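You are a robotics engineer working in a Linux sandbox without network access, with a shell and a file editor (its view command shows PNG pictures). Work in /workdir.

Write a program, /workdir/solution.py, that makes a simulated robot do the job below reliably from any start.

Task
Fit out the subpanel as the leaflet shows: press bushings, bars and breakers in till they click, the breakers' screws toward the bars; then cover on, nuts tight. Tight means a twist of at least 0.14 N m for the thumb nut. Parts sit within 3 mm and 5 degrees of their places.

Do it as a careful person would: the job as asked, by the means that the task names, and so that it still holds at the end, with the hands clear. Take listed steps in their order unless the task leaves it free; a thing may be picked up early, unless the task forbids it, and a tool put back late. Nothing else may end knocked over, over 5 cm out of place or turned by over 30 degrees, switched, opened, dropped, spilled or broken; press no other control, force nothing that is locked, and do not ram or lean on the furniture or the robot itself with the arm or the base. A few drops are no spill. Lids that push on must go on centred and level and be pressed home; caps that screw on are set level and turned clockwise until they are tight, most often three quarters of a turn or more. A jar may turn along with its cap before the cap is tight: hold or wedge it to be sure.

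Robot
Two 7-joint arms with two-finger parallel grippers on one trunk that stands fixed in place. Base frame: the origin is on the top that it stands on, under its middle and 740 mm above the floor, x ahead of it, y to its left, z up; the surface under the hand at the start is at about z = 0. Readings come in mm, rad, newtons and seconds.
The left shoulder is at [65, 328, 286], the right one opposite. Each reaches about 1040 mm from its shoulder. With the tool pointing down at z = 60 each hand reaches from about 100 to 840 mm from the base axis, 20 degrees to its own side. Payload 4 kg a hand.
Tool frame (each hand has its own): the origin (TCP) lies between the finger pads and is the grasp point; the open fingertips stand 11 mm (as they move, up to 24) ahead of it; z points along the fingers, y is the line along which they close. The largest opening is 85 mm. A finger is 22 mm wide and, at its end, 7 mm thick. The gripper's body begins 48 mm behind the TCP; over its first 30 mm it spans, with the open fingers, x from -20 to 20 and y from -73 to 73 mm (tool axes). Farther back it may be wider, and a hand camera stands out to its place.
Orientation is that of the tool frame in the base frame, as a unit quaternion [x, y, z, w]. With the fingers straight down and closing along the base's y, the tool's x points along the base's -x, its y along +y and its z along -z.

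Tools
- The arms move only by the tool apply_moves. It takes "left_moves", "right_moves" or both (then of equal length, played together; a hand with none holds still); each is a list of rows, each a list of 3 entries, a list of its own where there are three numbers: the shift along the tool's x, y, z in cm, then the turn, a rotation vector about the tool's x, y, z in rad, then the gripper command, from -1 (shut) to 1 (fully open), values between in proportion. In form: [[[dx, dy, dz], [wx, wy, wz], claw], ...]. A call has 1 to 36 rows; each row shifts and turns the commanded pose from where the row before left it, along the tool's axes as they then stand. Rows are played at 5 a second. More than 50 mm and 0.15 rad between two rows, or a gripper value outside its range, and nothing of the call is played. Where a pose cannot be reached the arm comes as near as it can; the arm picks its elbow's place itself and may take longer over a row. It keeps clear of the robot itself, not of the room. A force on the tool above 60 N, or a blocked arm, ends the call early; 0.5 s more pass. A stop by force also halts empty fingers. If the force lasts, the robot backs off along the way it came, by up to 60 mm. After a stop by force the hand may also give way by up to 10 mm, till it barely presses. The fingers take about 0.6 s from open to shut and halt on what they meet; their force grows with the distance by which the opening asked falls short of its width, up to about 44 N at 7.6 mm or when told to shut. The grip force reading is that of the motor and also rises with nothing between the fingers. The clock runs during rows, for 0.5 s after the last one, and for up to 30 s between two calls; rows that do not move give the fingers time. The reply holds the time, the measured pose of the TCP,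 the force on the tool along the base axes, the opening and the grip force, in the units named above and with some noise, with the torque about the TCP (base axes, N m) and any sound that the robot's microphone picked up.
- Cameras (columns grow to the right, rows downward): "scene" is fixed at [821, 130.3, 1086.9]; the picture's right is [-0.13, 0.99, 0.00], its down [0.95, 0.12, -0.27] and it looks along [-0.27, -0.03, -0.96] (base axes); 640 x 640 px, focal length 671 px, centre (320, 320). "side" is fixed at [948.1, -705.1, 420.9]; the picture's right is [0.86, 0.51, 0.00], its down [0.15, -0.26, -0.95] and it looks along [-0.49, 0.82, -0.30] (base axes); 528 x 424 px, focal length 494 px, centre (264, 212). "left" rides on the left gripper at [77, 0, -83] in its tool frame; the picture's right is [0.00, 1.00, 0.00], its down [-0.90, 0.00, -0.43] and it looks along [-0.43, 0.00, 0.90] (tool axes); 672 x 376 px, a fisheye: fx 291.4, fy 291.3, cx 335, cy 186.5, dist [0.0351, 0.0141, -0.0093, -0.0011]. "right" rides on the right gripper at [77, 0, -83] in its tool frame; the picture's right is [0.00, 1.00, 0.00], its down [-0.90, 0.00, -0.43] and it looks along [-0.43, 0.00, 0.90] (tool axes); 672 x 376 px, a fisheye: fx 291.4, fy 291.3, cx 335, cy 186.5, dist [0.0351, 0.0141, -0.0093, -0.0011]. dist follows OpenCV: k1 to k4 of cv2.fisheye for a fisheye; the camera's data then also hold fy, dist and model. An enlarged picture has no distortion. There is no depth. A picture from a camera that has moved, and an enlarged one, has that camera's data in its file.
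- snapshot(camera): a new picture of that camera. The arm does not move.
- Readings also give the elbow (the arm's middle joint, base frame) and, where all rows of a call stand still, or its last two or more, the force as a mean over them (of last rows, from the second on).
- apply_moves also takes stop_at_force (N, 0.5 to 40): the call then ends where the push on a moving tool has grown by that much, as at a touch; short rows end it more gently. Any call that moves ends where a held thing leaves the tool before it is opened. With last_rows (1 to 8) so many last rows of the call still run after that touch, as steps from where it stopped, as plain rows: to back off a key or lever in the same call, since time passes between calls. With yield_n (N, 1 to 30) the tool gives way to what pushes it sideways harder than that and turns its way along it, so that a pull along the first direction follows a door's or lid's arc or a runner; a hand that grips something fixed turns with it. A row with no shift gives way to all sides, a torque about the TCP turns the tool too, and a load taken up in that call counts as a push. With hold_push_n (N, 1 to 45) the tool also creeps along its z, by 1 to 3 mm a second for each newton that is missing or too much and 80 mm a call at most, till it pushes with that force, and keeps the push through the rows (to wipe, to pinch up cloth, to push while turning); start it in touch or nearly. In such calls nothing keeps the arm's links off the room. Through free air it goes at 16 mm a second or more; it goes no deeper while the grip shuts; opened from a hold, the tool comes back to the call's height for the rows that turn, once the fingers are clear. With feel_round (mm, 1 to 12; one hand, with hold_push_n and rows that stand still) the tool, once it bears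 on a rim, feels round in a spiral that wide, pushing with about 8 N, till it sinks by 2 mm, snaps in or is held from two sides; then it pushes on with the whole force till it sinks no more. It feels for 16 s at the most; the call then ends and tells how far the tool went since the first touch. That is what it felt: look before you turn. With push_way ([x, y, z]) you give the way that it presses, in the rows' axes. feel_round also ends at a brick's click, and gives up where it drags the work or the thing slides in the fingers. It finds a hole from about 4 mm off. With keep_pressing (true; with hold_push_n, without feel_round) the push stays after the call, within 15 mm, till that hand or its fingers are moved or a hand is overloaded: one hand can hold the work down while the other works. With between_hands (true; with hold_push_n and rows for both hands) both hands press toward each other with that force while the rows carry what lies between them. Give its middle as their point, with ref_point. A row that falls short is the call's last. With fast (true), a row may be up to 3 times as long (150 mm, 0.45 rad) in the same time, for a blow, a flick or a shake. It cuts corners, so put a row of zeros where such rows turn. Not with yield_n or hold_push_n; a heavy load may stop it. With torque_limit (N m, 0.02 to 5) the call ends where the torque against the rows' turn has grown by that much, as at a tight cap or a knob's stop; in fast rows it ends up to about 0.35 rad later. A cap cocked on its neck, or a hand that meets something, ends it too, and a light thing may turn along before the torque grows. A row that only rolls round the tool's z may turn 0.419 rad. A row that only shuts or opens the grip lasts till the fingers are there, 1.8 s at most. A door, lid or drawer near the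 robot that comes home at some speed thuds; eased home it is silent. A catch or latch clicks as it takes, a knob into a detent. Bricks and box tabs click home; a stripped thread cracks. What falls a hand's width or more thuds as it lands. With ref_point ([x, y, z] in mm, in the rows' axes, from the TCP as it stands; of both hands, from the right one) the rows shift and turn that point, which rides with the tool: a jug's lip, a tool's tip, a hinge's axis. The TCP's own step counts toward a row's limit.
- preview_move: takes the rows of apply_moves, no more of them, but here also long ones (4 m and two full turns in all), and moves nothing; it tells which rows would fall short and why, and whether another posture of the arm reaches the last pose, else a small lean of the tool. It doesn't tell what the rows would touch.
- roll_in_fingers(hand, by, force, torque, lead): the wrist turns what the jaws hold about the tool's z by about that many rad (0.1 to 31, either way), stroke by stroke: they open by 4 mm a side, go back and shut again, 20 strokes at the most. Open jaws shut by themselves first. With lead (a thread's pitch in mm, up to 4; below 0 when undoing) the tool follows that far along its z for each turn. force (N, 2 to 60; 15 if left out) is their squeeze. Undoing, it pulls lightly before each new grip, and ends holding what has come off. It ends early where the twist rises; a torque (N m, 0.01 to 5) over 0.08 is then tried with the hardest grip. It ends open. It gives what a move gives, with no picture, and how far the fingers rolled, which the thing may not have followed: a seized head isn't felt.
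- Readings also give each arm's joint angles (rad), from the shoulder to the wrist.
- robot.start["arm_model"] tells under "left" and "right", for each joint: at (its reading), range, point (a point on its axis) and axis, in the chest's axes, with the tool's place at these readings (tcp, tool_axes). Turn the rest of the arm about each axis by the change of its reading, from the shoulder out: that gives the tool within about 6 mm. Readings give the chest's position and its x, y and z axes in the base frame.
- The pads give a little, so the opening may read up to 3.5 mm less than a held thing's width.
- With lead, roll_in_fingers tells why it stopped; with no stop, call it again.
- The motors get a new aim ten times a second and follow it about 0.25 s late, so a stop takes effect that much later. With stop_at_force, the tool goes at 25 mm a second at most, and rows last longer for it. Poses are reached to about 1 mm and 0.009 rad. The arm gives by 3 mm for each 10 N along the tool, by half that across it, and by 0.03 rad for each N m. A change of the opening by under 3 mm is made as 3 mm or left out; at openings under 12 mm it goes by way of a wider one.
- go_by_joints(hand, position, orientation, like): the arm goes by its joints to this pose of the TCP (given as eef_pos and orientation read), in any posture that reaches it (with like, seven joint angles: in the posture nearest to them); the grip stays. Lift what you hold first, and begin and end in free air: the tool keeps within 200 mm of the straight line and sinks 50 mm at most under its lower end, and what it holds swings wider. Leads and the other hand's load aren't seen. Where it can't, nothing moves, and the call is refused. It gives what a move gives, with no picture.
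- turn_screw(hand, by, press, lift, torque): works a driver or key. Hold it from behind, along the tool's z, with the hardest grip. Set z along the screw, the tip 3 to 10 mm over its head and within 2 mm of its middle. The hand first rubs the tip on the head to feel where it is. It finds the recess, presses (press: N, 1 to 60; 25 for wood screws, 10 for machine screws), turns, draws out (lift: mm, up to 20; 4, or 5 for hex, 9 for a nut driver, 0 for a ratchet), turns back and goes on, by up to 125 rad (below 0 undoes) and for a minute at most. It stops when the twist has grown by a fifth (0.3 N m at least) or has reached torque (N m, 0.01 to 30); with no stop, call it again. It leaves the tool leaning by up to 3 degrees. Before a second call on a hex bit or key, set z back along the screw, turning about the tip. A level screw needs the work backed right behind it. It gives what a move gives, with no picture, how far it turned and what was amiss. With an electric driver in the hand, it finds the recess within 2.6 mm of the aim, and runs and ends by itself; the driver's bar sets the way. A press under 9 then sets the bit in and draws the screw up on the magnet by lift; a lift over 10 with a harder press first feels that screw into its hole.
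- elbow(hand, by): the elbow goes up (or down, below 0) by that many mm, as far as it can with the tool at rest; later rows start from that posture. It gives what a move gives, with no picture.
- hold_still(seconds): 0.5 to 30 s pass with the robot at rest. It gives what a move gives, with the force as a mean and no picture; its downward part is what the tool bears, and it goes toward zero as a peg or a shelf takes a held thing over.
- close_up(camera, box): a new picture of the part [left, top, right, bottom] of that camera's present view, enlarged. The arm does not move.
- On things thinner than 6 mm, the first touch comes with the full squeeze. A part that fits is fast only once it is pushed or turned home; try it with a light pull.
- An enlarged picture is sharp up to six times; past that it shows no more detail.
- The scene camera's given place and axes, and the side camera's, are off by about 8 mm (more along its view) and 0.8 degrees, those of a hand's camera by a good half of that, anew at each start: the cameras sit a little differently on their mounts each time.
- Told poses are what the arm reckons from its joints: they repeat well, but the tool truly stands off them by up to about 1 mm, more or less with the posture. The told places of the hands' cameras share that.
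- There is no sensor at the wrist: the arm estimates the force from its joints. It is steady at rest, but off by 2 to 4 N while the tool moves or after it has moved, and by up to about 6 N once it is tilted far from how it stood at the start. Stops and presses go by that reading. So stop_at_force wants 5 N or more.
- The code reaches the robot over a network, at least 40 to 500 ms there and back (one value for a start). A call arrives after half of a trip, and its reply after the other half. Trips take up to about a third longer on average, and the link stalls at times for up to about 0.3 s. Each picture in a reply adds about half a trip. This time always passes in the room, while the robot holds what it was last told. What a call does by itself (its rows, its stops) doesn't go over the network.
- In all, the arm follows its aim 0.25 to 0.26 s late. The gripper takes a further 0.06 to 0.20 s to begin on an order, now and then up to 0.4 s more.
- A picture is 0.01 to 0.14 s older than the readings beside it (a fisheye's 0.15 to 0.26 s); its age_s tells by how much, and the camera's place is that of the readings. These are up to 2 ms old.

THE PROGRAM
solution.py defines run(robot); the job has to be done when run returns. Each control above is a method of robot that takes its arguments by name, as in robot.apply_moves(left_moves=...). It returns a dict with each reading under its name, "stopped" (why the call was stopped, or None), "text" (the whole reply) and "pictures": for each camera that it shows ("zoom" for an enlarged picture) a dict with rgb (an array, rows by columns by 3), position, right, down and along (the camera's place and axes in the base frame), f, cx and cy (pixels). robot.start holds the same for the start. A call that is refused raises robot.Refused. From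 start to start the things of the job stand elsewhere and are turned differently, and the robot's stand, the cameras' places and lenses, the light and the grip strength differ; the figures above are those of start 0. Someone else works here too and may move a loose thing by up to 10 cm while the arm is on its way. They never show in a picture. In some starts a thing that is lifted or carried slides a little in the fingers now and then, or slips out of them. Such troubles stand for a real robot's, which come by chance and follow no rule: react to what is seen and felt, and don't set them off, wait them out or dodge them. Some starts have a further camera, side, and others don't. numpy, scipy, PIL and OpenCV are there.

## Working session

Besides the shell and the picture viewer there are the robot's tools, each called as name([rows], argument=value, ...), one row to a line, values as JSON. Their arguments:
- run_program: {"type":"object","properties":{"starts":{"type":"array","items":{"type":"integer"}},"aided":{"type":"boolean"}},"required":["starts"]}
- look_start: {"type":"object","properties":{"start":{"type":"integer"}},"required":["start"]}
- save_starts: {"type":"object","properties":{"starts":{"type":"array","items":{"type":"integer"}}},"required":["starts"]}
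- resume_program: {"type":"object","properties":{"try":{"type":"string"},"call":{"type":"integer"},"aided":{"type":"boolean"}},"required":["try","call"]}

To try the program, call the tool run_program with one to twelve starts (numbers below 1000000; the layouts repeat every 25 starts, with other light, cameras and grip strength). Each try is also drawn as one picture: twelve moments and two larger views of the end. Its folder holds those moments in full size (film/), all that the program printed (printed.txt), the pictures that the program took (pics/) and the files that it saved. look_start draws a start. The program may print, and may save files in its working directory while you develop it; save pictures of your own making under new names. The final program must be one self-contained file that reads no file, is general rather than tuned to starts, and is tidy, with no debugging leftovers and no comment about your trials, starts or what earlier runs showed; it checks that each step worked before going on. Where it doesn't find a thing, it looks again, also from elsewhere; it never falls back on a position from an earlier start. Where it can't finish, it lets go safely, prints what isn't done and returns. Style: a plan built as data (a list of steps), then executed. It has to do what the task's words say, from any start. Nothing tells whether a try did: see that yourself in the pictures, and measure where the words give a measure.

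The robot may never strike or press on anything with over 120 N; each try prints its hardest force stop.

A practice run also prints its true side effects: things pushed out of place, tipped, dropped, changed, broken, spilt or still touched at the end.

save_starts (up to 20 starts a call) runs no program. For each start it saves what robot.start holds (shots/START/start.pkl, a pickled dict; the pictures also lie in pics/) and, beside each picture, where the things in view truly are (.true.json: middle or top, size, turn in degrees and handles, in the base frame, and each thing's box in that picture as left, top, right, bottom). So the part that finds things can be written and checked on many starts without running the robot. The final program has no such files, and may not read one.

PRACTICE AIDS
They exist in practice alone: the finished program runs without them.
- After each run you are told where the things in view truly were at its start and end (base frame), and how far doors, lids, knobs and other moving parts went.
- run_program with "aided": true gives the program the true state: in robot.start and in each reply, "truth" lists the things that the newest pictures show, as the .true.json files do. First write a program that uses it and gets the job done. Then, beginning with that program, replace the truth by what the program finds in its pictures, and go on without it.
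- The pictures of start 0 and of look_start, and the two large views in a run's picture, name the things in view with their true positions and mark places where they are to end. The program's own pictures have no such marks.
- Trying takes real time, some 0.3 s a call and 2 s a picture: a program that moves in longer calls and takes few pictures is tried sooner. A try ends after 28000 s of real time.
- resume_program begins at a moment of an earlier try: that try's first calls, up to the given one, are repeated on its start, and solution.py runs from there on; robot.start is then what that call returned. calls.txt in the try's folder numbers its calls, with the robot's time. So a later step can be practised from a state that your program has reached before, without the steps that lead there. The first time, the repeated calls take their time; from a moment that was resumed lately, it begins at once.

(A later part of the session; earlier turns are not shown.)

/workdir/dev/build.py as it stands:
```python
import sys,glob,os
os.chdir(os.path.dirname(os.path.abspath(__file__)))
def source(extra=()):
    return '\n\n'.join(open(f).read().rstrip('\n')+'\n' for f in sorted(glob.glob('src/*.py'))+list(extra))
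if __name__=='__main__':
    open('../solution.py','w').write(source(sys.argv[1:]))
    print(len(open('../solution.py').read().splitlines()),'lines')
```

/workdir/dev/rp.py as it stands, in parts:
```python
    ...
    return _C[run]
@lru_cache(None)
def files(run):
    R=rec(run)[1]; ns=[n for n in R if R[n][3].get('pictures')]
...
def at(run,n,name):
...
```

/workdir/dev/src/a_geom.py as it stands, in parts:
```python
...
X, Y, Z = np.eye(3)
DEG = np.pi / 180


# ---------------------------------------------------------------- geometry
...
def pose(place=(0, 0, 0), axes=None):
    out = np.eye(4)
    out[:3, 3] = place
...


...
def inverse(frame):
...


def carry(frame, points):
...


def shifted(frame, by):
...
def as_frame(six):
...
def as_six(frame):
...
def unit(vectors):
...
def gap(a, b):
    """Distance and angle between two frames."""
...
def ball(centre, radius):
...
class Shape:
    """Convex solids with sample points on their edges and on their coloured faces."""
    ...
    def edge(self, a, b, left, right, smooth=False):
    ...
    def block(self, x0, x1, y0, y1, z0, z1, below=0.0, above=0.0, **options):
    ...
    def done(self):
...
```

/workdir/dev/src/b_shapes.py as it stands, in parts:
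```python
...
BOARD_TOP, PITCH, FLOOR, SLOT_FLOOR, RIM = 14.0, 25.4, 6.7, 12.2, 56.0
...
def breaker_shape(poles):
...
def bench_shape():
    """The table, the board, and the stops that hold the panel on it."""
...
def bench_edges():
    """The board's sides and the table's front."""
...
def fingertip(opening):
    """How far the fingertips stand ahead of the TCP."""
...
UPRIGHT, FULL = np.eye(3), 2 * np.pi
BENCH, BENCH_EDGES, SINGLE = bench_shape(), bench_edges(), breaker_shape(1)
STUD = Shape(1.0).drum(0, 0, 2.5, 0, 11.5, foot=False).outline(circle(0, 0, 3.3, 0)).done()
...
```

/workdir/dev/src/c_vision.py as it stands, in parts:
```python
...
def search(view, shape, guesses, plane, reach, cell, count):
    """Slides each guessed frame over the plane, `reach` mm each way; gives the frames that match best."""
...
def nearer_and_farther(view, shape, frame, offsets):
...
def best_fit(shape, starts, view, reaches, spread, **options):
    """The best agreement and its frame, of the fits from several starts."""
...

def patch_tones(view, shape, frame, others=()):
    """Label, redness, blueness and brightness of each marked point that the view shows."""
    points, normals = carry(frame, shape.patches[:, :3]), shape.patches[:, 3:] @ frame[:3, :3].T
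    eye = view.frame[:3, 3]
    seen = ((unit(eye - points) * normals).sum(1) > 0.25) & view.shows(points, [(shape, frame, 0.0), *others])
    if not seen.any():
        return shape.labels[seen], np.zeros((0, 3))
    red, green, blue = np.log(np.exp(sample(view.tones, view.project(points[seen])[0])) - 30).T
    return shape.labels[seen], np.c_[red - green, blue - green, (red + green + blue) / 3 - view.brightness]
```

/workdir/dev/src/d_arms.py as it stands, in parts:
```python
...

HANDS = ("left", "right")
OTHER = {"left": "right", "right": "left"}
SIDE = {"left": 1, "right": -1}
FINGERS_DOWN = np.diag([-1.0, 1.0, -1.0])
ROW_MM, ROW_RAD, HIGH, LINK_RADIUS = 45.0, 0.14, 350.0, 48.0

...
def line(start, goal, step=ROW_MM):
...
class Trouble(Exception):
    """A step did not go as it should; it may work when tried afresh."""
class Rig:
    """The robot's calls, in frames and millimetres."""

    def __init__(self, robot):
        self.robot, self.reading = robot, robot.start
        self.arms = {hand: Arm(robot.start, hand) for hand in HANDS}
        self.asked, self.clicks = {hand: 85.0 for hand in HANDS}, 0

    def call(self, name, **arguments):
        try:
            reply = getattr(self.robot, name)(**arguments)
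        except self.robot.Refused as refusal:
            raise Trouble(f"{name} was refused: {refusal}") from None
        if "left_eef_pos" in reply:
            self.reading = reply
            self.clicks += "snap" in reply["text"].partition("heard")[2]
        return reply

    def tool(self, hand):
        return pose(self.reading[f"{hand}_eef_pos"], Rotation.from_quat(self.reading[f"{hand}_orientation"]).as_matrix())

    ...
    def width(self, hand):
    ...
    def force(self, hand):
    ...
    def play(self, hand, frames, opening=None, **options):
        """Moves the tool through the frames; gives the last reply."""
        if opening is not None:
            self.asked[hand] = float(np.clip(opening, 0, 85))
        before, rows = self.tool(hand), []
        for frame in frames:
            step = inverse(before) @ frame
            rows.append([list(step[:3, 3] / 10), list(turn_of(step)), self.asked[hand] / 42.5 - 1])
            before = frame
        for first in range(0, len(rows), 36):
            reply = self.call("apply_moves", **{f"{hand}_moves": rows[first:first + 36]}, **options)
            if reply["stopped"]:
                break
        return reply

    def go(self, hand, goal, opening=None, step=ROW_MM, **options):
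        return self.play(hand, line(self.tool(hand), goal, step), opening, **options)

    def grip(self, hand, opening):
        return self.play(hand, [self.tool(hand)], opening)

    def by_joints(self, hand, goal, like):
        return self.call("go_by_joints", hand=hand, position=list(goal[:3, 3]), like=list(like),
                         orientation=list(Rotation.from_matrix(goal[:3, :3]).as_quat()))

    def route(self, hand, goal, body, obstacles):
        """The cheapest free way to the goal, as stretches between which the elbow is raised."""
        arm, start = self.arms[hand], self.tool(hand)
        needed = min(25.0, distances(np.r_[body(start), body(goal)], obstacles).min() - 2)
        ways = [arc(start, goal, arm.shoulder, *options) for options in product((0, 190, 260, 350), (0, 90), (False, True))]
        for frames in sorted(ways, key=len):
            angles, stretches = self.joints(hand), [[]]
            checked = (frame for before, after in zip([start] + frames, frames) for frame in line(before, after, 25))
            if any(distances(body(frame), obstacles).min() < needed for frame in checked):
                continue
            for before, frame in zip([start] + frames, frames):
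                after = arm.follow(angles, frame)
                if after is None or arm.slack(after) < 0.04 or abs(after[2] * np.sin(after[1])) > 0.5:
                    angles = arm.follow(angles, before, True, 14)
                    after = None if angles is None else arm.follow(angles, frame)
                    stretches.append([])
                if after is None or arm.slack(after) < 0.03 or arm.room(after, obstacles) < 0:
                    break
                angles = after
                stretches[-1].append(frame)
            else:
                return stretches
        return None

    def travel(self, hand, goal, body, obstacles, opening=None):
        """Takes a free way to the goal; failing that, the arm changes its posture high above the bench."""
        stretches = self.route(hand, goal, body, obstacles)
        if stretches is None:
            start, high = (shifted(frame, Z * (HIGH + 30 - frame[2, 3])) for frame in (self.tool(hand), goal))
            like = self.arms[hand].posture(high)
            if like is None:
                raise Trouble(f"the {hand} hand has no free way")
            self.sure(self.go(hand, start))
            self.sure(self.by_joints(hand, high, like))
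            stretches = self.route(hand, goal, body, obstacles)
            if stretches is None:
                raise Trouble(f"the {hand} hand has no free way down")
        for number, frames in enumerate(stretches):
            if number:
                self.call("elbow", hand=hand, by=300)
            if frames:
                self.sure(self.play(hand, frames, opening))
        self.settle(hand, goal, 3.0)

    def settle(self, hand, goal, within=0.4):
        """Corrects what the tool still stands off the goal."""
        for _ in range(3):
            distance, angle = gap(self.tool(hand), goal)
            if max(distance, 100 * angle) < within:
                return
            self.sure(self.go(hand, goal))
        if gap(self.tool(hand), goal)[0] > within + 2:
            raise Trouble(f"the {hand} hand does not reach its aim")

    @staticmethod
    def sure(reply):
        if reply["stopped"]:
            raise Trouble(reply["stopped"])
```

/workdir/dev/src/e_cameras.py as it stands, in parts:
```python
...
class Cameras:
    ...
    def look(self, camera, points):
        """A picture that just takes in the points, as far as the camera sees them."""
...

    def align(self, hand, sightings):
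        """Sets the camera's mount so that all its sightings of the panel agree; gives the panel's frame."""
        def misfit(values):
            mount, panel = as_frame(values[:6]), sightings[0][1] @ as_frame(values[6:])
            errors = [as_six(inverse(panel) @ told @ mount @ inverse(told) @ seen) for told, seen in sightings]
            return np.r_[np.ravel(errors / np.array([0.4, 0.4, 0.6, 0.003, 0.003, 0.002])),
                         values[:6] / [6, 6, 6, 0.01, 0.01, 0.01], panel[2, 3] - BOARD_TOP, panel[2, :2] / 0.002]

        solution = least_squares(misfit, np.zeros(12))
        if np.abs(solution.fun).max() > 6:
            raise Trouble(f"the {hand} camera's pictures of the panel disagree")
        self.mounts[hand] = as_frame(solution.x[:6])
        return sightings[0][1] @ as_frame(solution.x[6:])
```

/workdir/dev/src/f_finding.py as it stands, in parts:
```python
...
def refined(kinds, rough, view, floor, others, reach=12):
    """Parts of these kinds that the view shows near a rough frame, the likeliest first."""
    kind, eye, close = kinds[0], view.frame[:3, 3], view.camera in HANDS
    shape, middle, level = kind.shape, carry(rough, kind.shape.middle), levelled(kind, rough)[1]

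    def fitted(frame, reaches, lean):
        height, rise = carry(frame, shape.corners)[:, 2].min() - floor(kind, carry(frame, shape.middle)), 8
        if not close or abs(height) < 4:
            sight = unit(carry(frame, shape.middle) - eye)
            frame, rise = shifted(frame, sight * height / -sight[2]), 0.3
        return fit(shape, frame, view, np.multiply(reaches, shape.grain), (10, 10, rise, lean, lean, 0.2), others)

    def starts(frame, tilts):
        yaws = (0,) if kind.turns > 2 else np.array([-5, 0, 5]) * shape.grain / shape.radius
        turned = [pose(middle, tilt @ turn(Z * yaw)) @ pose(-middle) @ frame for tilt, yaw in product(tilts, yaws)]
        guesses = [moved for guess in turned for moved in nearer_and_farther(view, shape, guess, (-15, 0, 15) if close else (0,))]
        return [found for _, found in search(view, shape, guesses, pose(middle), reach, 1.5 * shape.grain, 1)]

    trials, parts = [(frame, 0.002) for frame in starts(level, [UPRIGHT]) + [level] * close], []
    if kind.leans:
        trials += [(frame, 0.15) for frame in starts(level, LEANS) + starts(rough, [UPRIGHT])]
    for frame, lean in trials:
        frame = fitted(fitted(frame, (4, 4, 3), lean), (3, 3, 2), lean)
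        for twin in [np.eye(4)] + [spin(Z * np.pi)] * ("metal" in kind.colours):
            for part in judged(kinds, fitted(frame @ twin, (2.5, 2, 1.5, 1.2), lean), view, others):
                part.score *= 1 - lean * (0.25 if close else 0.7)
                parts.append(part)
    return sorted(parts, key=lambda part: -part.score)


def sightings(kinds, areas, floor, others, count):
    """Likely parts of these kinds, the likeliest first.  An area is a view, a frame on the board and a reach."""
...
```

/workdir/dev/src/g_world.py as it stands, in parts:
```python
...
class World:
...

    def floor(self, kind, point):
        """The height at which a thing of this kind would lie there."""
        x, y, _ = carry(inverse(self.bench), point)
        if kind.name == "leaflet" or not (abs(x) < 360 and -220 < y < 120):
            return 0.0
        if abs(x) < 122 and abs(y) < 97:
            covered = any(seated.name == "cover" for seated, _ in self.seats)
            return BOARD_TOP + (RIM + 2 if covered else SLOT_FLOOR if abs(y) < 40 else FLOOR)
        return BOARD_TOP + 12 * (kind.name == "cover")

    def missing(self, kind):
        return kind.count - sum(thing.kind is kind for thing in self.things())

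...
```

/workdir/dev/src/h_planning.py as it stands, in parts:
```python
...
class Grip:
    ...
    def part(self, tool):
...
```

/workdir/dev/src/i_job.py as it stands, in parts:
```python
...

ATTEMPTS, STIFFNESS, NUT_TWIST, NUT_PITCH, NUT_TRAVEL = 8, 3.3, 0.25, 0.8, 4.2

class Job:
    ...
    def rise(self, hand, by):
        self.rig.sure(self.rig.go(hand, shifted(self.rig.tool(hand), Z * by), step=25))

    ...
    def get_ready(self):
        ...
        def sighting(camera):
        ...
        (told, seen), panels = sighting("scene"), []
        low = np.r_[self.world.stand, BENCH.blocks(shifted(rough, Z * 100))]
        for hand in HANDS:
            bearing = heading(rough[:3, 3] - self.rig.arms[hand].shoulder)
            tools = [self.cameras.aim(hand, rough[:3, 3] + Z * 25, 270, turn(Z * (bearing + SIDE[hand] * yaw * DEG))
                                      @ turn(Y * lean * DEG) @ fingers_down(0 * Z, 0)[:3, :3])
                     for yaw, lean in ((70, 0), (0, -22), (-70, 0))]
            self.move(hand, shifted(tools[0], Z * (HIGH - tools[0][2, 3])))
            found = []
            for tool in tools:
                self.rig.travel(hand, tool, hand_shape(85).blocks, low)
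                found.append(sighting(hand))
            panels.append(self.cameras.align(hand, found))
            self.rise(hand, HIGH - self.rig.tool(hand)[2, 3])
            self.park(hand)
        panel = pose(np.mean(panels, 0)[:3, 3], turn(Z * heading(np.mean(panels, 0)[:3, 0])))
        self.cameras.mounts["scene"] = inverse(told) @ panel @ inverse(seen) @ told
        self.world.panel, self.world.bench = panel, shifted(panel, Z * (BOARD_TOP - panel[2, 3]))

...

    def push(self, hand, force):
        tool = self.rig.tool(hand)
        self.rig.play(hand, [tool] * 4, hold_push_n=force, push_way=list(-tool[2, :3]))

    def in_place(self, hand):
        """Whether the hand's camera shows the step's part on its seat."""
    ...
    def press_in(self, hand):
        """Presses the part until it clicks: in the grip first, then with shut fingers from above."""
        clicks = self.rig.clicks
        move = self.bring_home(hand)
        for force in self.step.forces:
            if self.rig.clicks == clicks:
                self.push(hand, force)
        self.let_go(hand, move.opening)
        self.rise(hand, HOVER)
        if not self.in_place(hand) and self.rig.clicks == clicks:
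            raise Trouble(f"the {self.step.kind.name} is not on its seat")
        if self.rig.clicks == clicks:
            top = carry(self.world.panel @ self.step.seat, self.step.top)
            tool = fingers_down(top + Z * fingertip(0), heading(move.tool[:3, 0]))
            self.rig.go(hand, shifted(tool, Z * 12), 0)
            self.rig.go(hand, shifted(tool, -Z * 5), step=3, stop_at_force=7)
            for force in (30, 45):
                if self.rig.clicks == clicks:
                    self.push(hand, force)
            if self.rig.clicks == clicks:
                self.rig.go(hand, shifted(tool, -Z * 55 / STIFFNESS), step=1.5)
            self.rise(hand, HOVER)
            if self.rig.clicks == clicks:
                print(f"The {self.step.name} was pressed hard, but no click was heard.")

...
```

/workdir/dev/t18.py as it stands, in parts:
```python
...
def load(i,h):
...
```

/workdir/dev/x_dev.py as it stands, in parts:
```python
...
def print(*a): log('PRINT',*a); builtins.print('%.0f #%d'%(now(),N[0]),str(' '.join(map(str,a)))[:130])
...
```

```bash
cd /workdir/dev
python - <<'E'
p='src/b_shapes.py'; s=open(p).read()
s=s.replace('''@lru_cache(None)
def hand_shape(''','''def pads_shape():
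    """The edges of the wide open finger pads that the hand's own camera sees; their corners are rounded."""
    shape, tip = Shape(1.5), fingertip(85)
    for side in (1, -1):
        face, seam, back = side * np.array([42.7, 44.1, 49.3])
        shape.block(-9, 9, *sorted((face + 2 * side, face + 3 * side)), tip - 20, tip - 10, edges=False)
        for ends in (((11, seam, -36), (11, seam, -5)), ((11, back, -20), (11, back, -5)),
                     ((-11, face, -30), (-11, face, -5)), ((-6, face, 0), (6, face, 0)),
                     ((9.5, face, -1.5), (9.5, back, -1.5)), ((11, seam, -37.5), (11, back, -37.5))):
            shape.edge(*(np.array(ends) + Z * tip), X, X)
    return shape.done()


@lru_cache(None)
def hand_shape(''')
s=s.replace("BENCH, BENCH_EDGES, SINGLE = bench_shape(), bench_edges(), breaker_shape(1)","BENCH, BENCH_EDGES, PADS, SINGLE = bench_shape(), bench_edges(), pads_shape(), breaker_shape(1)")
open(p,'w').write(s)

p='src/c_vision.py'; s=open(p).read()
s=s.replace('''def patch_tones(''','''def sight_pads(view, tool):
    """The tool's frame as an uncalibrated picture shows its open fingers."""
    view.screens = []
    guesses = nearer_and_farther(view, PADS, tool, np.arange(-12, 13, 2))
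    plane = pose(carry(tool, PADS.middle), view.frame[:3, :3] @ FINGERS_DOWN)
    starts = [frame for _, frame in search(view, PADS, guesses, plane, 14, 0.7, 2)]
    return best_fit(PADS, starts, view, (2, 2, 1.5, 1, 1, 0.7, 0.7), (8, 8, 8, 0.01, 0.01, 0.01))


def patch_tones(''')
open(p,'w').write(s)

p='src/e_cameras.py'; s=open(p).read()
i=s.index('    def align(')
s=s[:i]+'''    def align(self, hand, sightings, pads):
        """Sets the camera's mount so that its sightings of the panel and of its own fingers agree.

        A sighting is the camera's told frame and the frame seen from it; with the pads the tool's frame comes too.
        Gives the panel's frame.
        """
        def misfit(values):
            mount, panel = as_frame(values[:6]), sightings[0][1] @ as_frame(values[6:])
            errors = [as_six(inverse(panel) @ told @ mount @ inverse(told) @ seen) for told, seen in sightings]
            near = [carry(told @ mount @ inverse(told) @ seen, PADS.middle) - carry(tool, PADS.middle) for told, seen, tool in pads]
            return np.r_[np.ravel(errors / np.array([0.6, 0.6, 0.7, 0.004, 0.004, 0.003])), np.median(near, 0) / 0.2,
                         values[:6] / [6, 6, 6, 0.01, 0.01, 0.01], panel[2, 3] - BOARD_TOP, panel[2, :2] / 0.002]

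        solution = least_squares(misfit, np.zeros(12))
        if np.abs(solution.fun).max() > 6:
            raise Trouble(f"the {hand} camera's pictures of the panel disagree")
        self.mounts[hand] = as_frame(solution.x[:6])
        return sightings[0][1] @ as_frame(solution.x[6:])
'''
open(p,'w').write(s)

p='src/d_arms.py'; s=open(p).read()
s=s.replace('''        self.asked, self.clicks = {hand: 85.0 for hand in HANDS}, 0
''','''        self.asked, self.clicks = {hand: 85.0 for hand in HANDS}, 0
        self.aims = {hand: self.tool(hand) for hand in HANDS}
''')
s=s.replace('''    """The robot's calls, in frames and millimetres."""''','''    """The robot's calls, in frames and millimetres.  `aims` are the frames that the tools were last sent to."""''')
s=s.replace('''            self.clicks += "snap" in reply["text"].partition("heard")[2]
        return reply
''','''            self.clicks += "snap" in reply["text"].partition("heard")[2]
            if name != "elbow" and "hand" in arguments:
                self.aims[arguments["hand"]] = self.tool(arguments["hand"])
        return reply
''')
s=s.replace("before, rows = self.tool(hand), []","before, rows = self.aims[hand], []")
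s=s.replace('''            if reply["stopped"]:
                break
        return reply

    def go(self, hand, goal, opening=None, step=ROW_MM, **options):
        return self.play(hand, line(self.tool(hand), goal, step), opening, **options)

    def grip(self, hand, opening):
        return self.play(hand, [self.tool(hand)], opening)
''','''            if reply["stopped"]:
                break
        self.aims[hand] = self.tool(hand) if reply["stopped"] else before
        return reply

    def go(self, hand, goal, opening=None, step=ROW_MM, **options):
        return self.play(hand, line(self.aims[hand], goal, step), opening, **options)

    def grip(self, hand, opening):
        return self.play(hand, [self.aims[hand]], opening)

    def push(self, hand, force, **options):
        """Presses straight down; the arm gives, so its aim then lies deeper than the tool."""
        aim = self.aims[hand]
        reply = self.play(hand, [aim] * 4, hold_push_n=force, push_way=list(-aim[2, :3]), **options)
        self.aims[hand] = shifted(self.tool(hand), -Z * max(0.0, self.force(hand)[2]) / STIFFNESS)
        return reply
''')
s=s.replace("ROW_MM, ROW_RAD, HIGH, LINK_RADIUS = 45.0, 0.14, 350.0, 48.0","ROW_MM, ROW_RAD, HIGH, LINK_RADIUS, STIFFNESS = 45.0, 0.14, 350.0, 48.0, 2.7")
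s=s.replace("arm, start = self.arms[hand], self.tool(hand)","arm, start = self.arms[hand], self.aims[hand]")
i=s.index('    def settle(self'); k=s.index('    @staticmethod')
s=s[:i]+'''    def settle(self, hand, goal, within=0.5):
        """Lets the tool come to rest at the goal, and corrects what it still stands off."""
        for attempt in range(4):
            distance, angle = gap(self.tool(hand), goal)
            if max(distance, 80 * angle) < within * (1 + attempt / 3):
                return
            if attempt:
                self.aims[hand] = self.tool(hand)
            self.sure(self.go(hand, goal))
        if gap(self.tool(hand), goal)[0] > within + 2:
            self.aims[hand] = self.tool(hand)
            raise Trouble(f"the {hand} hand does not reach its aim")

'''+s[k:]
s=s.replace("self.settle(hand, goal, 3.0)","self.settle(hand, goal, 2.0)")
s=s.replace('''HANDS = ("left", "right")
OTHER''','''HANDS = ("left", "right")
OTHER''').replace("FINGERS_DOWN = np.diag([-1.0, 1.0, -1.0])\n","")
open(p,'w').write(s)
p='src/a_geom.py'; s=open(p).read()
s=s.replace("DEG = np.pi / 180\n","DEG = np.pi / 180\nFINGERS_DOWN = np.diag([-1.0, 1.0, -1.0])\n")
open(p,'w').write(s)

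p='src/g_world.py'; s=open(p).read()
i=s.index('    def floor(self'); k=s.index('    def missing(')
s=s[:i]+'''    def floor(self, kind, points):
        """The height at which a thing of this kind would lie at each of the points."""
        x, y, _ = carry(inverse(self.bench), points).T
        covered = any(seated.name == "cover" for seated, _ in self.seats)
        within = RIM + 2 if covered else np.where(np.abs(y) < 38, SLOT_FLOOR, FLOOR)
        heights = BOARD_TOP + np.where((np.abs(x) < 122) & (np.abs(y) < 97), within, 12 * (kind.name == "cover"))
        return heights * ((np.abs(x) < 356) & (np.abs(y + 50) < 166) & (kind.name != "leaflet"))

'''+s[k:]
open(p,'w').write(s)

p='src/f_finding.py'; s=open(p).read()
s=s.replace('''        height, rise = carry(frame, shape.corners)[:, 2].min() - floor(kind, carry(frame, shape.middle)), 8
        if not close or abs(height) < 4:
            sight = unit(carry(frame, shape.middle) - eye)
            frame, rise = shifted(frame, sight * height / -sight[2]), 0.3
''','''        height, rise = clearance(frame), 8
        if not close or height < 4:
            sight = unit(carry(frame, shape.middle) - eye)
            frame, rise = shifted(frame, sight * height / -sight[2]), 0.3
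''')
s=s.replace('''    def fitted(frame, reaches, lean):''','''    def clearance(frame):
        corners = carry(frame, shape.corners)
        return (corners[:, 2] - floor(kind, corners)).min()

    def fitted(frame, reaches, lean):''')
s=s.replace('''                part.score *= 1 - lean * (0.25 if close else 0.7)
''','''                part.score *= (1 - lean * (0.25 if close else 0.7)) * (0.85 if clearance(part.frame) > 4 else 1)
''')
open(p,'w').write(s)

p='src/i_job.py'; s=open(p).read()
s=s.replace('ATTEMPTS, STIFFNESS, NUT_TWIST, NUT_PITCH, NUT_TRAVEL = 8, 3.3, 0.25','ATTEMPTS, NUT_TWIST, NUT_PITCH, NUT_TRAVEL = 8, 0.25')
s=s.replace("self.rig.sure(self.rig.go(hand, shifted(self.rig.tool(hand), Z * by), step=25))","self.rig.sure(self.rig.go(hand, shifted(self.rig.aims[hand], Z * by), step=25))")
s=s.replace('''            found = []
            for tool in tools:
                self.rig.travel(hand, tool, hand_shape(85).blocks, low)
                found.append(sighting(hand))
            panels.append(self.cameras.align(hand, found))
''','''            found, pads = [], []
            for tool in tools:
                self.rig.travel(hand, tool, hand_shape(85).blocks, low)
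                found.append(sighting(hand))
                view = self.cameras.look(hand, carry(self.rig.tool(hand), ball(PADS.middle, 65) * [0.4, 1, 0.4]))
                score, frame = sight_pads(view, self.rig.tool(hand))
                pads += [(view.told, frame, self.rig.tool(hand))] * bool(score > 0.6)
            if not pads:
                raise Trouble(f"the {hand} camera does not show its fingers clearly")
            panels.append(self.cameras.align(hand, found, pads))
''')
s=s.replace('''    def push(self, hand, force):
        tool = self.rig.tool(hand)
        self.rig.play(hand, [tool] * 4, hold_push_n=force, push_way=list(-tool[2, :3]))

''','').replace('self.push(','self.rig.push(')
open(p,'w').write(s)
E
cat > t21.py <<'E'
from t18 import *
for i in [0,1,2,4,5,6,7,9,12,13,16,17]:
  o=[]
  for h in HANDS:
    v,T=load(i,h); m=v.mounts[h]; v.mounts={h:np.eye(4)}; sc,f=sight_pads(v,T)
    o.append('%.2f %s'%(sc,carry(inverse(T)@v.told@m@inverse(v.told)@f,PADS.middle)-PADS.middle))
  print(i,*o)
E
OMP_NUM_THREADS=1 python t21.py
cat > x6.py <<'E'
def run(robot):
    r=Rig(robot); h=min(HANDS,key=lambda h:r.tool(h)[2,3]); r.asked[h]=0; G=r.tool(h); O=G[:3,3]
    def say(tag,x): print(tag,(G[:3,:3].T@(r.tool(h)[:3,3]-O)).round(1),'F',r.force(h),'w',r.width(h),'%.0f'%x['time_s'],[l[:150] for l in x['text'].splitlines() if not l.startswith(('left','right','chest','time_s','truth','stopped in'))])
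    for d,f in(((0,0,0),8),((3.5,0,0),8),((0,3.5,0),8),((-2.5,-2.5,0),8),((6,0,0),8),((0,-3,0),22)):
        T=G@pose(d); r.go(h,T); r.settle(h,T)
        say('touch %s'%(d,),r.go(h,shifted(T,-Z*20),step=3,stop_at_force=7))
        say('   feel',r.push(h,f,feel_round=4))
        r.go(h,shifted(r.tool(h),Z*(G[2,3]-r.tool(h)[2,3])),step=10)
        if r.clicks: break
E
python build.py x_common.py x6.py; grep -n -A14 '^@282 measure' ../runs/014_start0/log.txt | cut -c1-110; grep -A7 '^@364 measure' ../runs/014_start0/log.txt | cut -c1-110
```

```text
0 0.92 [ 1.57 -0.11 -0.25] 0.92 [-0.1   0.37 -0.37]
1 0.87 [ 1.33  0.99 -0.27] 0.94 [-0.54  0.29 -0.51]
2 0.88 [ 0.34 -2.33 -0.24] 0.93 [ 0.75  0.19 -0.48]
4 0.95 [-1.27 -1.3   0.15] 0.90 [ 0.64 -0.25 -1.26]
5 0.87 [ 1.94 -1.12 -0.07] 0.82 [ 0.58  0.49 -0.91]
6 0.93 [-1.7  -0.39 -0.3 ] 0.90 [ 0.47 -0.66 -0.02]
7 0.88 [ 0.69  1.24 -0.66] 0.95 [-0.44  0.34 -0.45]
9 0.93 [ 1.06 -0.53  0.18] 0.90 [ 0.88  0.13 -1.74]
12 0.90 [ 0.49 -1.65 -0.42] 0.92 [ 0.33 -0.62  0.81]
13 0.91 [-0.54 -0.84  0.28] 0.92 [ 0.46 -0.66  0.57]
16 0.91 [ 1.68 -0.85 -0.08] 0.90 [0.72 0.66 0.7 ]
17 0.94 [ 1.77 -0.33 -0.95] 0.92 [-0.17  0.69 -0.25]
1941 lines
277:@282 measure_panel cpu0 [-0.5  0.6 -0.2] [-0.1 -0.1 -0.3]
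278-  #284 480 l apply n1  [502.3 120.6 127. ] F [ 0.8  0.7 -2.2] w 12.5 left joints allow a turn about the to
279-  #285 483 l apply n12 {'stop_at_force': 10} [501.8 120.5  69. ] F [ 1.9  1.6 -1.8] w 12.5 left joints all
280-  #286 484 l apply n1  [501.9 120.5  69.5] F [ 2.   1.5 -1.9] w 12.5 left joints allow a turn about the to
281-  #287 485 l apply n1  [501.9 120.5  69.2] F [ 1.8  1.6 -1.3] w 12.5 left joints allow a turn about the to
282-  #288 486 l apply n1  [502.2 121.3  68.7] F [ 0.5  2.  -1.9] w 12.5 left joints allow a turn about the to
283-  #289 488 l apply n6 {'stop_at_force': 7} [503.4 120.8  57.9] F [ 0.1  1.4 -1.1] w 12.5 left joints allow
284-@288 lower cpu0 0.8
285-  #290 489 l apply n4 {'hold_push_n': 15} [504.1 120.5  57.7] F [-0.3  3.5 15.1] w 12.5 left joints allow 
286-  #291 491 l apply n4 {'hold_push_n': 25} [503.8 120.8  56.9] F [-5.6  5.1 25.8] w 12.5 left joints allow 
287-  #292 492 l apply n1  [503.6 121.   56.9] F [-0.8  4.4 12. ] w 12.5 left joints allow a turn about the to
288-  #293 493 l apply n1  [503.6 121.   56.9] F [0.5 3.8 7.3] w 12.5 left joints allow a turn about the tool'
289-  #294 494 l apply n1  [503.6 121.   56.9] F [1.7 3.3 3.3] w 12.5 left joints allow a turn about the tool'
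290-  #295 495 l apply n1  [503.5 121.   56.8] F [ 1.2  2.3 -0.4] w 18.3 left joints allow a turn about the to
291-  #296 496 l apply n3  [501.9 120.2 124.6] F [ 1.6  2.4 -1.7] w 18.3 left joints allow a turn about the to
@364 measure_panel cpu0 [ 0.3 -1.5  0.3] [-0.  -0.1  0.2]
  #366 610 r apply n1  [434.1  18.3 162.4] F [-0.8 -0.5 -1.8] w 44.1 right joints allow a turn about the tool'
  #367 613 r apply n12 {'stop_at_force': 10} [435.9  17.9 105.5] F [-0.9 -1.  -1.4] w 44.1 right joints allow 
  #368 614 r apply n1  [435.   15.5 106.1] F [-0.6 -1.2 -1.8] w 44.1 right joints allow a turn about the tool'
  #369 615 r apply n1  [434.9  15.2 105.8] F [ 0.1 -0.2 -1.2] w 44.1 right joints allow a turn about the tool'
  #370 616 r apply n1  [435.   15.3 105.5] F [-0.1  1.2 -1.3] w 44.1 right joints allow a turn about the tool'
  #371 618 r apply n6 {'stop_at_force': 7} [435.1  16.   93.4] F [0.3 2.3 0.7] w 44.1 right joints allow a tur
@370 lower cpu0 -0.2
```

resume_program(try="014_start0", call=370)

```text
start 0: the program crashed; ended at 644 s after 9 calls; force stops 1, the hardest at 64 N; side effects: panel breaker5 is still touched; picture: runs/016_start0/film.png
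truly, at the start (base frame, mm): subpanel cover middle [455.0, -202.0, 36.0], turned 180.0 degrees; cable bushing middle [627.0, -117.0, 22.0], turned 78.0 degrees; cable bushing middle [610.0, 10.0, 22.0], turned 90.0 degrees; cable bushing middle [621.0, -38.0, 22.0], turned 8.0 degrees; neutral terminal bar middle [610.0, 255.0, 25.0], turned 90.0 degrees; ground terminal bar middle [648.0, 372.0, 21.0], turned -142.0 degrees; double breaker middle [390.0, 355.0, 47.0], turned 90.0 degrees; grey single breaker middle [287.0, 309.0, 20.0], turned 180.0 degrees; black single breaker middle [515.0, 330.0, 47.0], turned 90.0 degrees; black single breaker middle [390.0, 220.0, 47.0], turned 90.0 degrees; white single breaker middle [515.0, 220.0, 47.0], turned 90.0 degrees; grey single breaker middle [497.0, 467.0, 12.0], turned -31.0 degrees; black single breaker middle [515.0, 275.0, 47.0], turned 90.0 degrees; thumb nut middle [603.0, 79.0, 20.0], turned -168.0 degrees; thumb nut middle [610.0, 177.0, 20.0], turned 90.0 degrees; leaflet middle [181.0, -25.0, 133.0], turned 88.0 degrees
truly, at the end (base frame, mm): subpanel cover middle [455.0, -202.0, 36.0], turned -180.0 degrees; cable bushing middle [369.0, -27.0, 24.0], turned 112.0 degrees; cable bushing middle [367.0, 33.0, 24.0], turned 25.0 degrees; cable bushing middle [366.0, 93.0, 24.0], turned 70.0 degrees; neutral terminal bar middle [504.0, 28.0, 34.0], turned 92.0 degrees; ground terminal bar middle [502.0, 121.0, 32.0], turned 91.0 degrees; double breaker middle [437.0, -27.0, 59.0], turned 91.0 degrees; grey single breaker middle [287.0, 309.0, 20.0], turned 180.0 degrees; black single breaker middle [515.0, 330.0, 47.0], turned 90.0 degrees; black single breaker middle [390.0, 220.0, 47.0],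 turned 90.0 degrees; white single breaker middle [515.0, 220.0, 47.0], turned 90.0 degrees; grey single breaker middle [434.0, 12.0, 72.0], turned 90.0 degrees; black single breaker middle [515.0, 275.0, 47.0], turned 90.0 degrees; thumb nut middle [603.0, 79.0, 20.0], turned -168.0 degrees; thumb nut middle [610.0, 177.0, 20.0], turned 90.0 degrees; subpanel box middle [435.0, 50.0, 49.0], turned 91.0 degrees
touch (0, 0, 0) [-0.2  0.2 10.9] F [-1.1  0.4 -1.1] w 44.1 619 ['stops so far: 1, the hardest at 64 N']
   feel [-0.3  0.9 12.3] F [11.6 -4.8  5.3] w 44.1 636 ['the right tool went since the first touch: [-1.0, 0.1, -0.2]', 'stops so far: 1, the hardest at 64 N']
Traceback (most recent call last):
  File "solution.py", line 1937, in run
    T=G@pose(d); r.go(h,T); r.settle(h,T)
                            ~~~~~~~~^^^^^
  File "solution.py", line 922, in settle
    raise Trouble(f"the {hand} hand does not reach its aim")
<run_path>.Trouble: the right hand does not reach its aim
```

```bash
cd /workdir/dev
cat > x6.py <<'E'
def run(robot):
    r=Rig(robot); h=min(HANDS,key=lambda h:r.tool(h)[2,3]); r.asked[h]=0; G=r.tool(h); O=G[:3,3]
    ds=[(0,0),(-1.5,0),(-2.5,0),(-4,0),(0,1.5),(0,2.5),(0,4),(0,-1.5),(0,-2.5),(0,-4)]+[(1.5,0),(2.5,0),(4,0)]*(r.width(h)<40)
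    for d in ds:
        T=G@pose((*d,0)); r.go(h,T); r.settle(h,T)
        r.go(h,shifted(T,-Z*20),step=3,stop_at_force=7); a=G[:3,:3].T@(r.tool(h)[:3,3]-O)
        r.push(h,7); print(d,a.round(1),'push',(G[:3,:3].T@(r.tool(h)[:3,3]-O)).round(1),'F',r.force(h),r.clicks)
        r.go(h,T,step=5)
        if r.clicks: break
E
python build.py x_common.py x6.py
```

```text
1941 lines
```

resume_program(try="014_start0", call=370)

```text
start 0: the program ran to its end; ended at 631 s after 12 calls; force stops 0; side effects: panel breaker5 is still touched; picture: runs/017_start0/film.png
truly, at the start (base frame, mm): subpanel cover middle [455.0, -202.0, 36.0], turned 180.0 degrees; cable bushing middle [627.0, -117.0, 22.0], turned 78.0 degrees; cable bushing middle [610.0, 10.0, 22.0], turned 90.0 degrees; cable bushing middle [621.0, -38.0, 22.0], turned 8.0 degrees; neutral terminal bar middle [610.0, 255.0, 25.0], turned 90.0 degrees; ground terminal bar middle [648.0, 372.0, 21.0], turned -142.0 degrees; double breaker middle [390.0, 355.0, 47.0], turned 90.0 degrees; grey single breaker middle [287.0, 309.0, 20.0], turned 180.0 degrees; black single breaker middle [515.0, 330.0, 47.0], turned 90.0 degrees; black single breaker middle [390.0, 220.0, 47.0], turned 90.0 degrees; white single breaker middle [515.0, 220.0, 47.0], turned 90.0 degrees; grey single breaker middle [497.0, 467.0, 12.0], turned -31.0 degrees; black single breaker middle [515.0, 275.0, 47.0], turned 90.0 degrees; thumb nut middle [603.0, 79.0, 20.0], turned -168.0 degrees; thumb nut middle [610.0, 177.0, 20.0], turned 90.0 degrees; leaflet middle [181.0, -25.0, 133.0], turned 88.0 degrees
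truly, at the end (base frame, mm): subpanel cover middle [455.0, -202.0, 36.0], turned -180.0 degrees; cable bushing middle [366.0, -24.0, 29.0], turned 111.0 degrees; cable bushing middle [366.0, 36.0, 27.0], turned 24.0 degrees; cable bushing middle [366.0, 96.0, 26.0], turned 69.0 degrees; neutral terminal bar middle [503.0, 28.0, 38.0], turned 91.0 degrees; ground terminal bar middle [503.0, 121.0, 33.0], turned 90.0 degrees; double breaker middle [434.0, -25.0, 63.0], turned 90.0 degrees; grey single breaker middle [287.0, 309.0, 20.0], turned 180.0 degrees; black single breaker middle [515.0, 330.0, 47.0], turned 90.0 degrees; black single breaker middle [390.0, 220.0, 47.0], turned 90.0 degrees; white single breaker middle [515.0, 220.0, 47.0], turned 90.0 degrees; grey single breaker middle [434.0, 14.0, 62.0], turned 90.0 degrees; black single breaker middle [515.0, 275.0, 47.0], turned 90.0 degrees; thumb nut middle [603.0, 79.0, 20.0], turned -168.0 degrees; thumb nut middle [610.0, 177.0, 20.0], turned 90.0 degrees; subpanel box middle [434.0, 51.0, 51.0], turned 90.0 degrees
(0, 0) [-0.2 -0.1 10. ] push [-0.4 -0.1 10. ] F [-1.7  0.6  6.2] 0
(-1.5, 0) [-0.1  0.3 13.4] push [-0.1  0.3 13.4] F [-3.8 -6.2  8.2] 1
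```

resume_program(try="014_start0", call=288)

```text
start 0: the program ran to its end; ended at 539 s after 43 calls; force stops 1, the hardest at 64 N; side effects: panel ground is still touched; picture: runs/018_start0/film.png
truly, at the start (base frame, mm): subpanel cover middle [455.0, -202.0, 36.0], turned 180.0 degrees; cable bushing middle [627.0, -117.0, 22.0], turned 78.0 degrees; cable bushing middle [610.0, 10.0, 22.0], turned 90.0 degrees; cable bushing middle [621.0, -38.0, 22.0], turned 8.0 degrees; neutral terminal bar middle [610.0, 255.0, 25.0], turned 90.0 degrees; ground terminal bar middle [648.0, 372.0, 21.0], turned -142.0 degrees; double breaker middle [390.0, 355.0, 47.0], turned 90.0 degrees; grey single breaker middle [287.0, 309.0, 20.0], turned 180.0 degrees; black single breaker middle [515.0, 330.0, 47.0], turned 90.0 degrees; black single breaker middle [390.0, 220.0, 47.0], turned 90.0 degrees; white single breaker middle [515.0, 220.0, 47.0], turned 90.0 degrees; grey single breaker middle [497.0, 467.0, 12.0], turned -31.0 degrees; black single breaker middle [515.0, 275.0, 47.0], turned 90.0 degrees; thumb nut middle [603.0, 79.0, 20.0], turned -168.0 degrees; thumb nut middle [610.0, 177.0, 20.0], turned 90.0 degrees; leaflet middle [181.0, -25.0, 133.0], turned 88.0 degrees
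truly, at the end (base frame, mm): subpanel cover middle [455.0, -202.0, 36.0], turned 180.0 degrees; cable bushing middle [368.0, -24.0, 25.0], turned 111.0 degrees; cable bushing middle [368.0, 36.0, 25.0], turned 23.0 degrees; cable bushing middle [368.0, 96.0, 25.0], turned 69.0 degrees; neutral terminal bar middle [504.0, 27.0, 37.0], turned 91.0 degrees; ground terminal bar middle [505.0, 121.0, 35.0], turned 90.0 degrees; double breaker middle [390.0, 355.0, 47.0], turned 90.0 degrees; grey single breaker middle [287.0, 309.0, 20.0], turned 180.0 degrees; black single breaker middle [515.0, 330.0, 47.0], turned 90.0 degrees; black single breaker middle [390.0, 220.0, 47.0], turned 90.0 degrees; white single breaker middle [515.0, 220.0, 47.0], turned 90.0 degrees; grey single breaker middle [497.0, 467.0, 12.0], turned -31.0 degrees; black single breaker middle [515.0, 275.0, 47.0], turned 90.0 degrees; thumb nut middle [603.0, 79.0, 20.0], turned -168.0 degrees; thumb nut middle [610.0, 177.0, 20.0], turned 90.0 degrees; subpanel board middle [485.0, 50.0, 13.0], turned 90.0 degrees
(0, 0) [-0.8  1.1 10.8] push [-0.9  1.1 11.1] F [1.  1.3 5.7] 0
(-1.5, 0) [-1.1  1.  10.8] push [-1.1  1.1 11.1] F [0.2 2.  6.4] 0
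(-2.5, 0) [-2.5 -0.2  8.5] push [-1.8  1.1 11.1] F [-0.8  3.9  6. ] 0
(-4, 0) [-4.   0.4  7.4] push [-2.3  0.6 11. ] F [1.1 5.2 2.8] 0
(0, 1.5) [-0.7  1.3 10.9] push [-0.9  1.5 11. ] F [-2.1  1.6  7.1] 0
(0, 2.5) [-0.8  2.2 11.1] push [-0.9  2.3 11.2] F [-4.5  4.1  7.9] 0
(0, 4) [-1.1  1.9 11.8] push [-1.2  2.4 12.1] F [-4.6  0.7  6.5] 1
```

resume_program(try="014_start0", call=79)

```text
start 0: the program ran to its end; ended at 263 s after 78 calls; force stops 0; side effects: panel bushing0 is still touched; picture: runs/019_start0/film.png
truly, at the start (base frame, mm): subpanel cover middle [455.0, -202.0, 36.0], turned 180.0 degrees; cable bushing middle [627.0, -117.0, 22.0], turned 78.0 degrees; cable bushing middle [610.0, 10.0, 22.0], turned 90.0 degrees; cable bushing middle [621.0, -38.0, 22.0], turned 8.0 degrees; neutral terminal bar middle [610.0, 255.0, 25.0], turned 90.0 degrees; ground terminal bar middle [648.0, 372.0, 21.0], turned -142.0 degrees; double breaker middle [390.0, 355.0, 47.0], turned 90.0 degrees; grey single breaker middle [287.0, 309.0, 20.0], turned 180.0 degrees; black single breaker middle [515.0, 330.0, 47.0], turned 90.0 degrees; black single breaker middle [390.0, 220.0, 47.0], turned 90.0 degrees; white single breaker middle [515.0, 220.0, 47.0], turned 90.0 degrees; grey single breaker middle [497.0, 467.0, 12.0], turned -31.0 degrees; black single breaker middle [515.0, 275.0, 47.0], turned 90.0 degrees; thumb nut middle [603.0, 79.0, 20.0], turned -168.0 degrees; thumb nut middle [610.0, 177.0, 20.0], turned 90.0 degrees; leaflet middle [181.0, -25.0, 133.0], turned 88.0 degrees
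truly, at the end (base frame, mm): subpanel cover middle [455.0, -202.0, 36.0], turned 180.0 degrees; cable bushing middle [370.0, -24.0, 34.0], turned 111.0 degrees; cable bushing middle [610.0, 10.0, 22.0], turned 90.0 degrees; cable bushing middle [621.0, -38.0, 22.0], turned 8.0 degrees; neutral terminal bar middle [610.0, 255.0, 25.0], turned 90.0 degrees; ground terminal bar middle [648.0, 372.0, 21.0], turned -142.0 degrees; double breaker middle [390.0, 355.0, 47.0], turned 90.0 degrees; grey single breaker middle [287.0, 309.0, 20.0], turned 180.0 degrees; black single breaker middle [515.0, 330.0, 47.0], turned 90.0 degrees; black single breaker middle [390.0, 220.0, 47.0], turned 90.0 degrees; white single breaker middle [515.0, 220.0, 47.0], turned 90.0 degrees; grey single breaker middle [497.0, 467.0, 12.0], turned -31.0 degrees; black single breaker middle [515.0, 275.0, 47.0], turned 90.0 degrees; thumb nut middle [603.0, 79.0, 20.0], turned -168.0 degrees; thumb nut middle [610.0, 177.0, 20.0], turned 90.0 degrees; subpanel box middle [435.0, 50.0, 49.0], turned 90.0 degrees
(0, 0) [-0.  -0.4  6.4] push [ 0.1 -0.5  6.4] F [-0.2 -1.4  8.1] 0
(-1.5, 0) [-2.2 -0.1  6.1] push [-2.  -0.1  6.1] F [-2.2 -1.6  8. ] 0
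(-2.5, 0) [-2.4 -0.2  6.1] push [-2.4 -0.1  6.2] F [-1.4 -2.3  5.7] 0
(-4, 0) [-4.  -0.6  6.1] push [-4.1 -0.4  6.1] F [-1.9 -1.7  8.3] 0
(0, 1.5) [0.3 1.6 6.9] push [0.6 1.6 7. ] F [-1.5 -3.3  8. ] 0
(0, 2.5) [-0.2  1.8  6.6] push [-0.   1.8  6.7] F [-1.6 -1.2  5.8] 0
(0, 4) [-0.   3.9  5.6] push [-0.1  3.8  5.6] F [-1.1 -1.3  8.1] 0
(0, -1.5) [ 0.3 -0.3  6.9] push [ 0.4 -0.3  7. ] F [-0.5 -5.2  7.4] 0
(0, -2.5) [-0.1 -2.1  5.5] push [-0.  -2.2  5.5] F [-1.1 -1.4  6.2] 0
(0, -4) [ 0.3 -4.1  5.5] push [ 0.4 -4.2  5.5] F [-2.4 -0.7  6.5] 0
(1.5, 0) [2.4 0.2 9. ] push [2.5 0.2 9.9] F [-0.1 -3.   7.1] 0
(2.5, 0) [2.9 0.4 9. ] push [2.6 0.4 9.8] F [-0.9 -2.5  7. ] 0
(4, 0) [ 3.4 -0.8  6.6] push [3.  0.4 9.2] F [-3.1 -2.   3.8] 0
```

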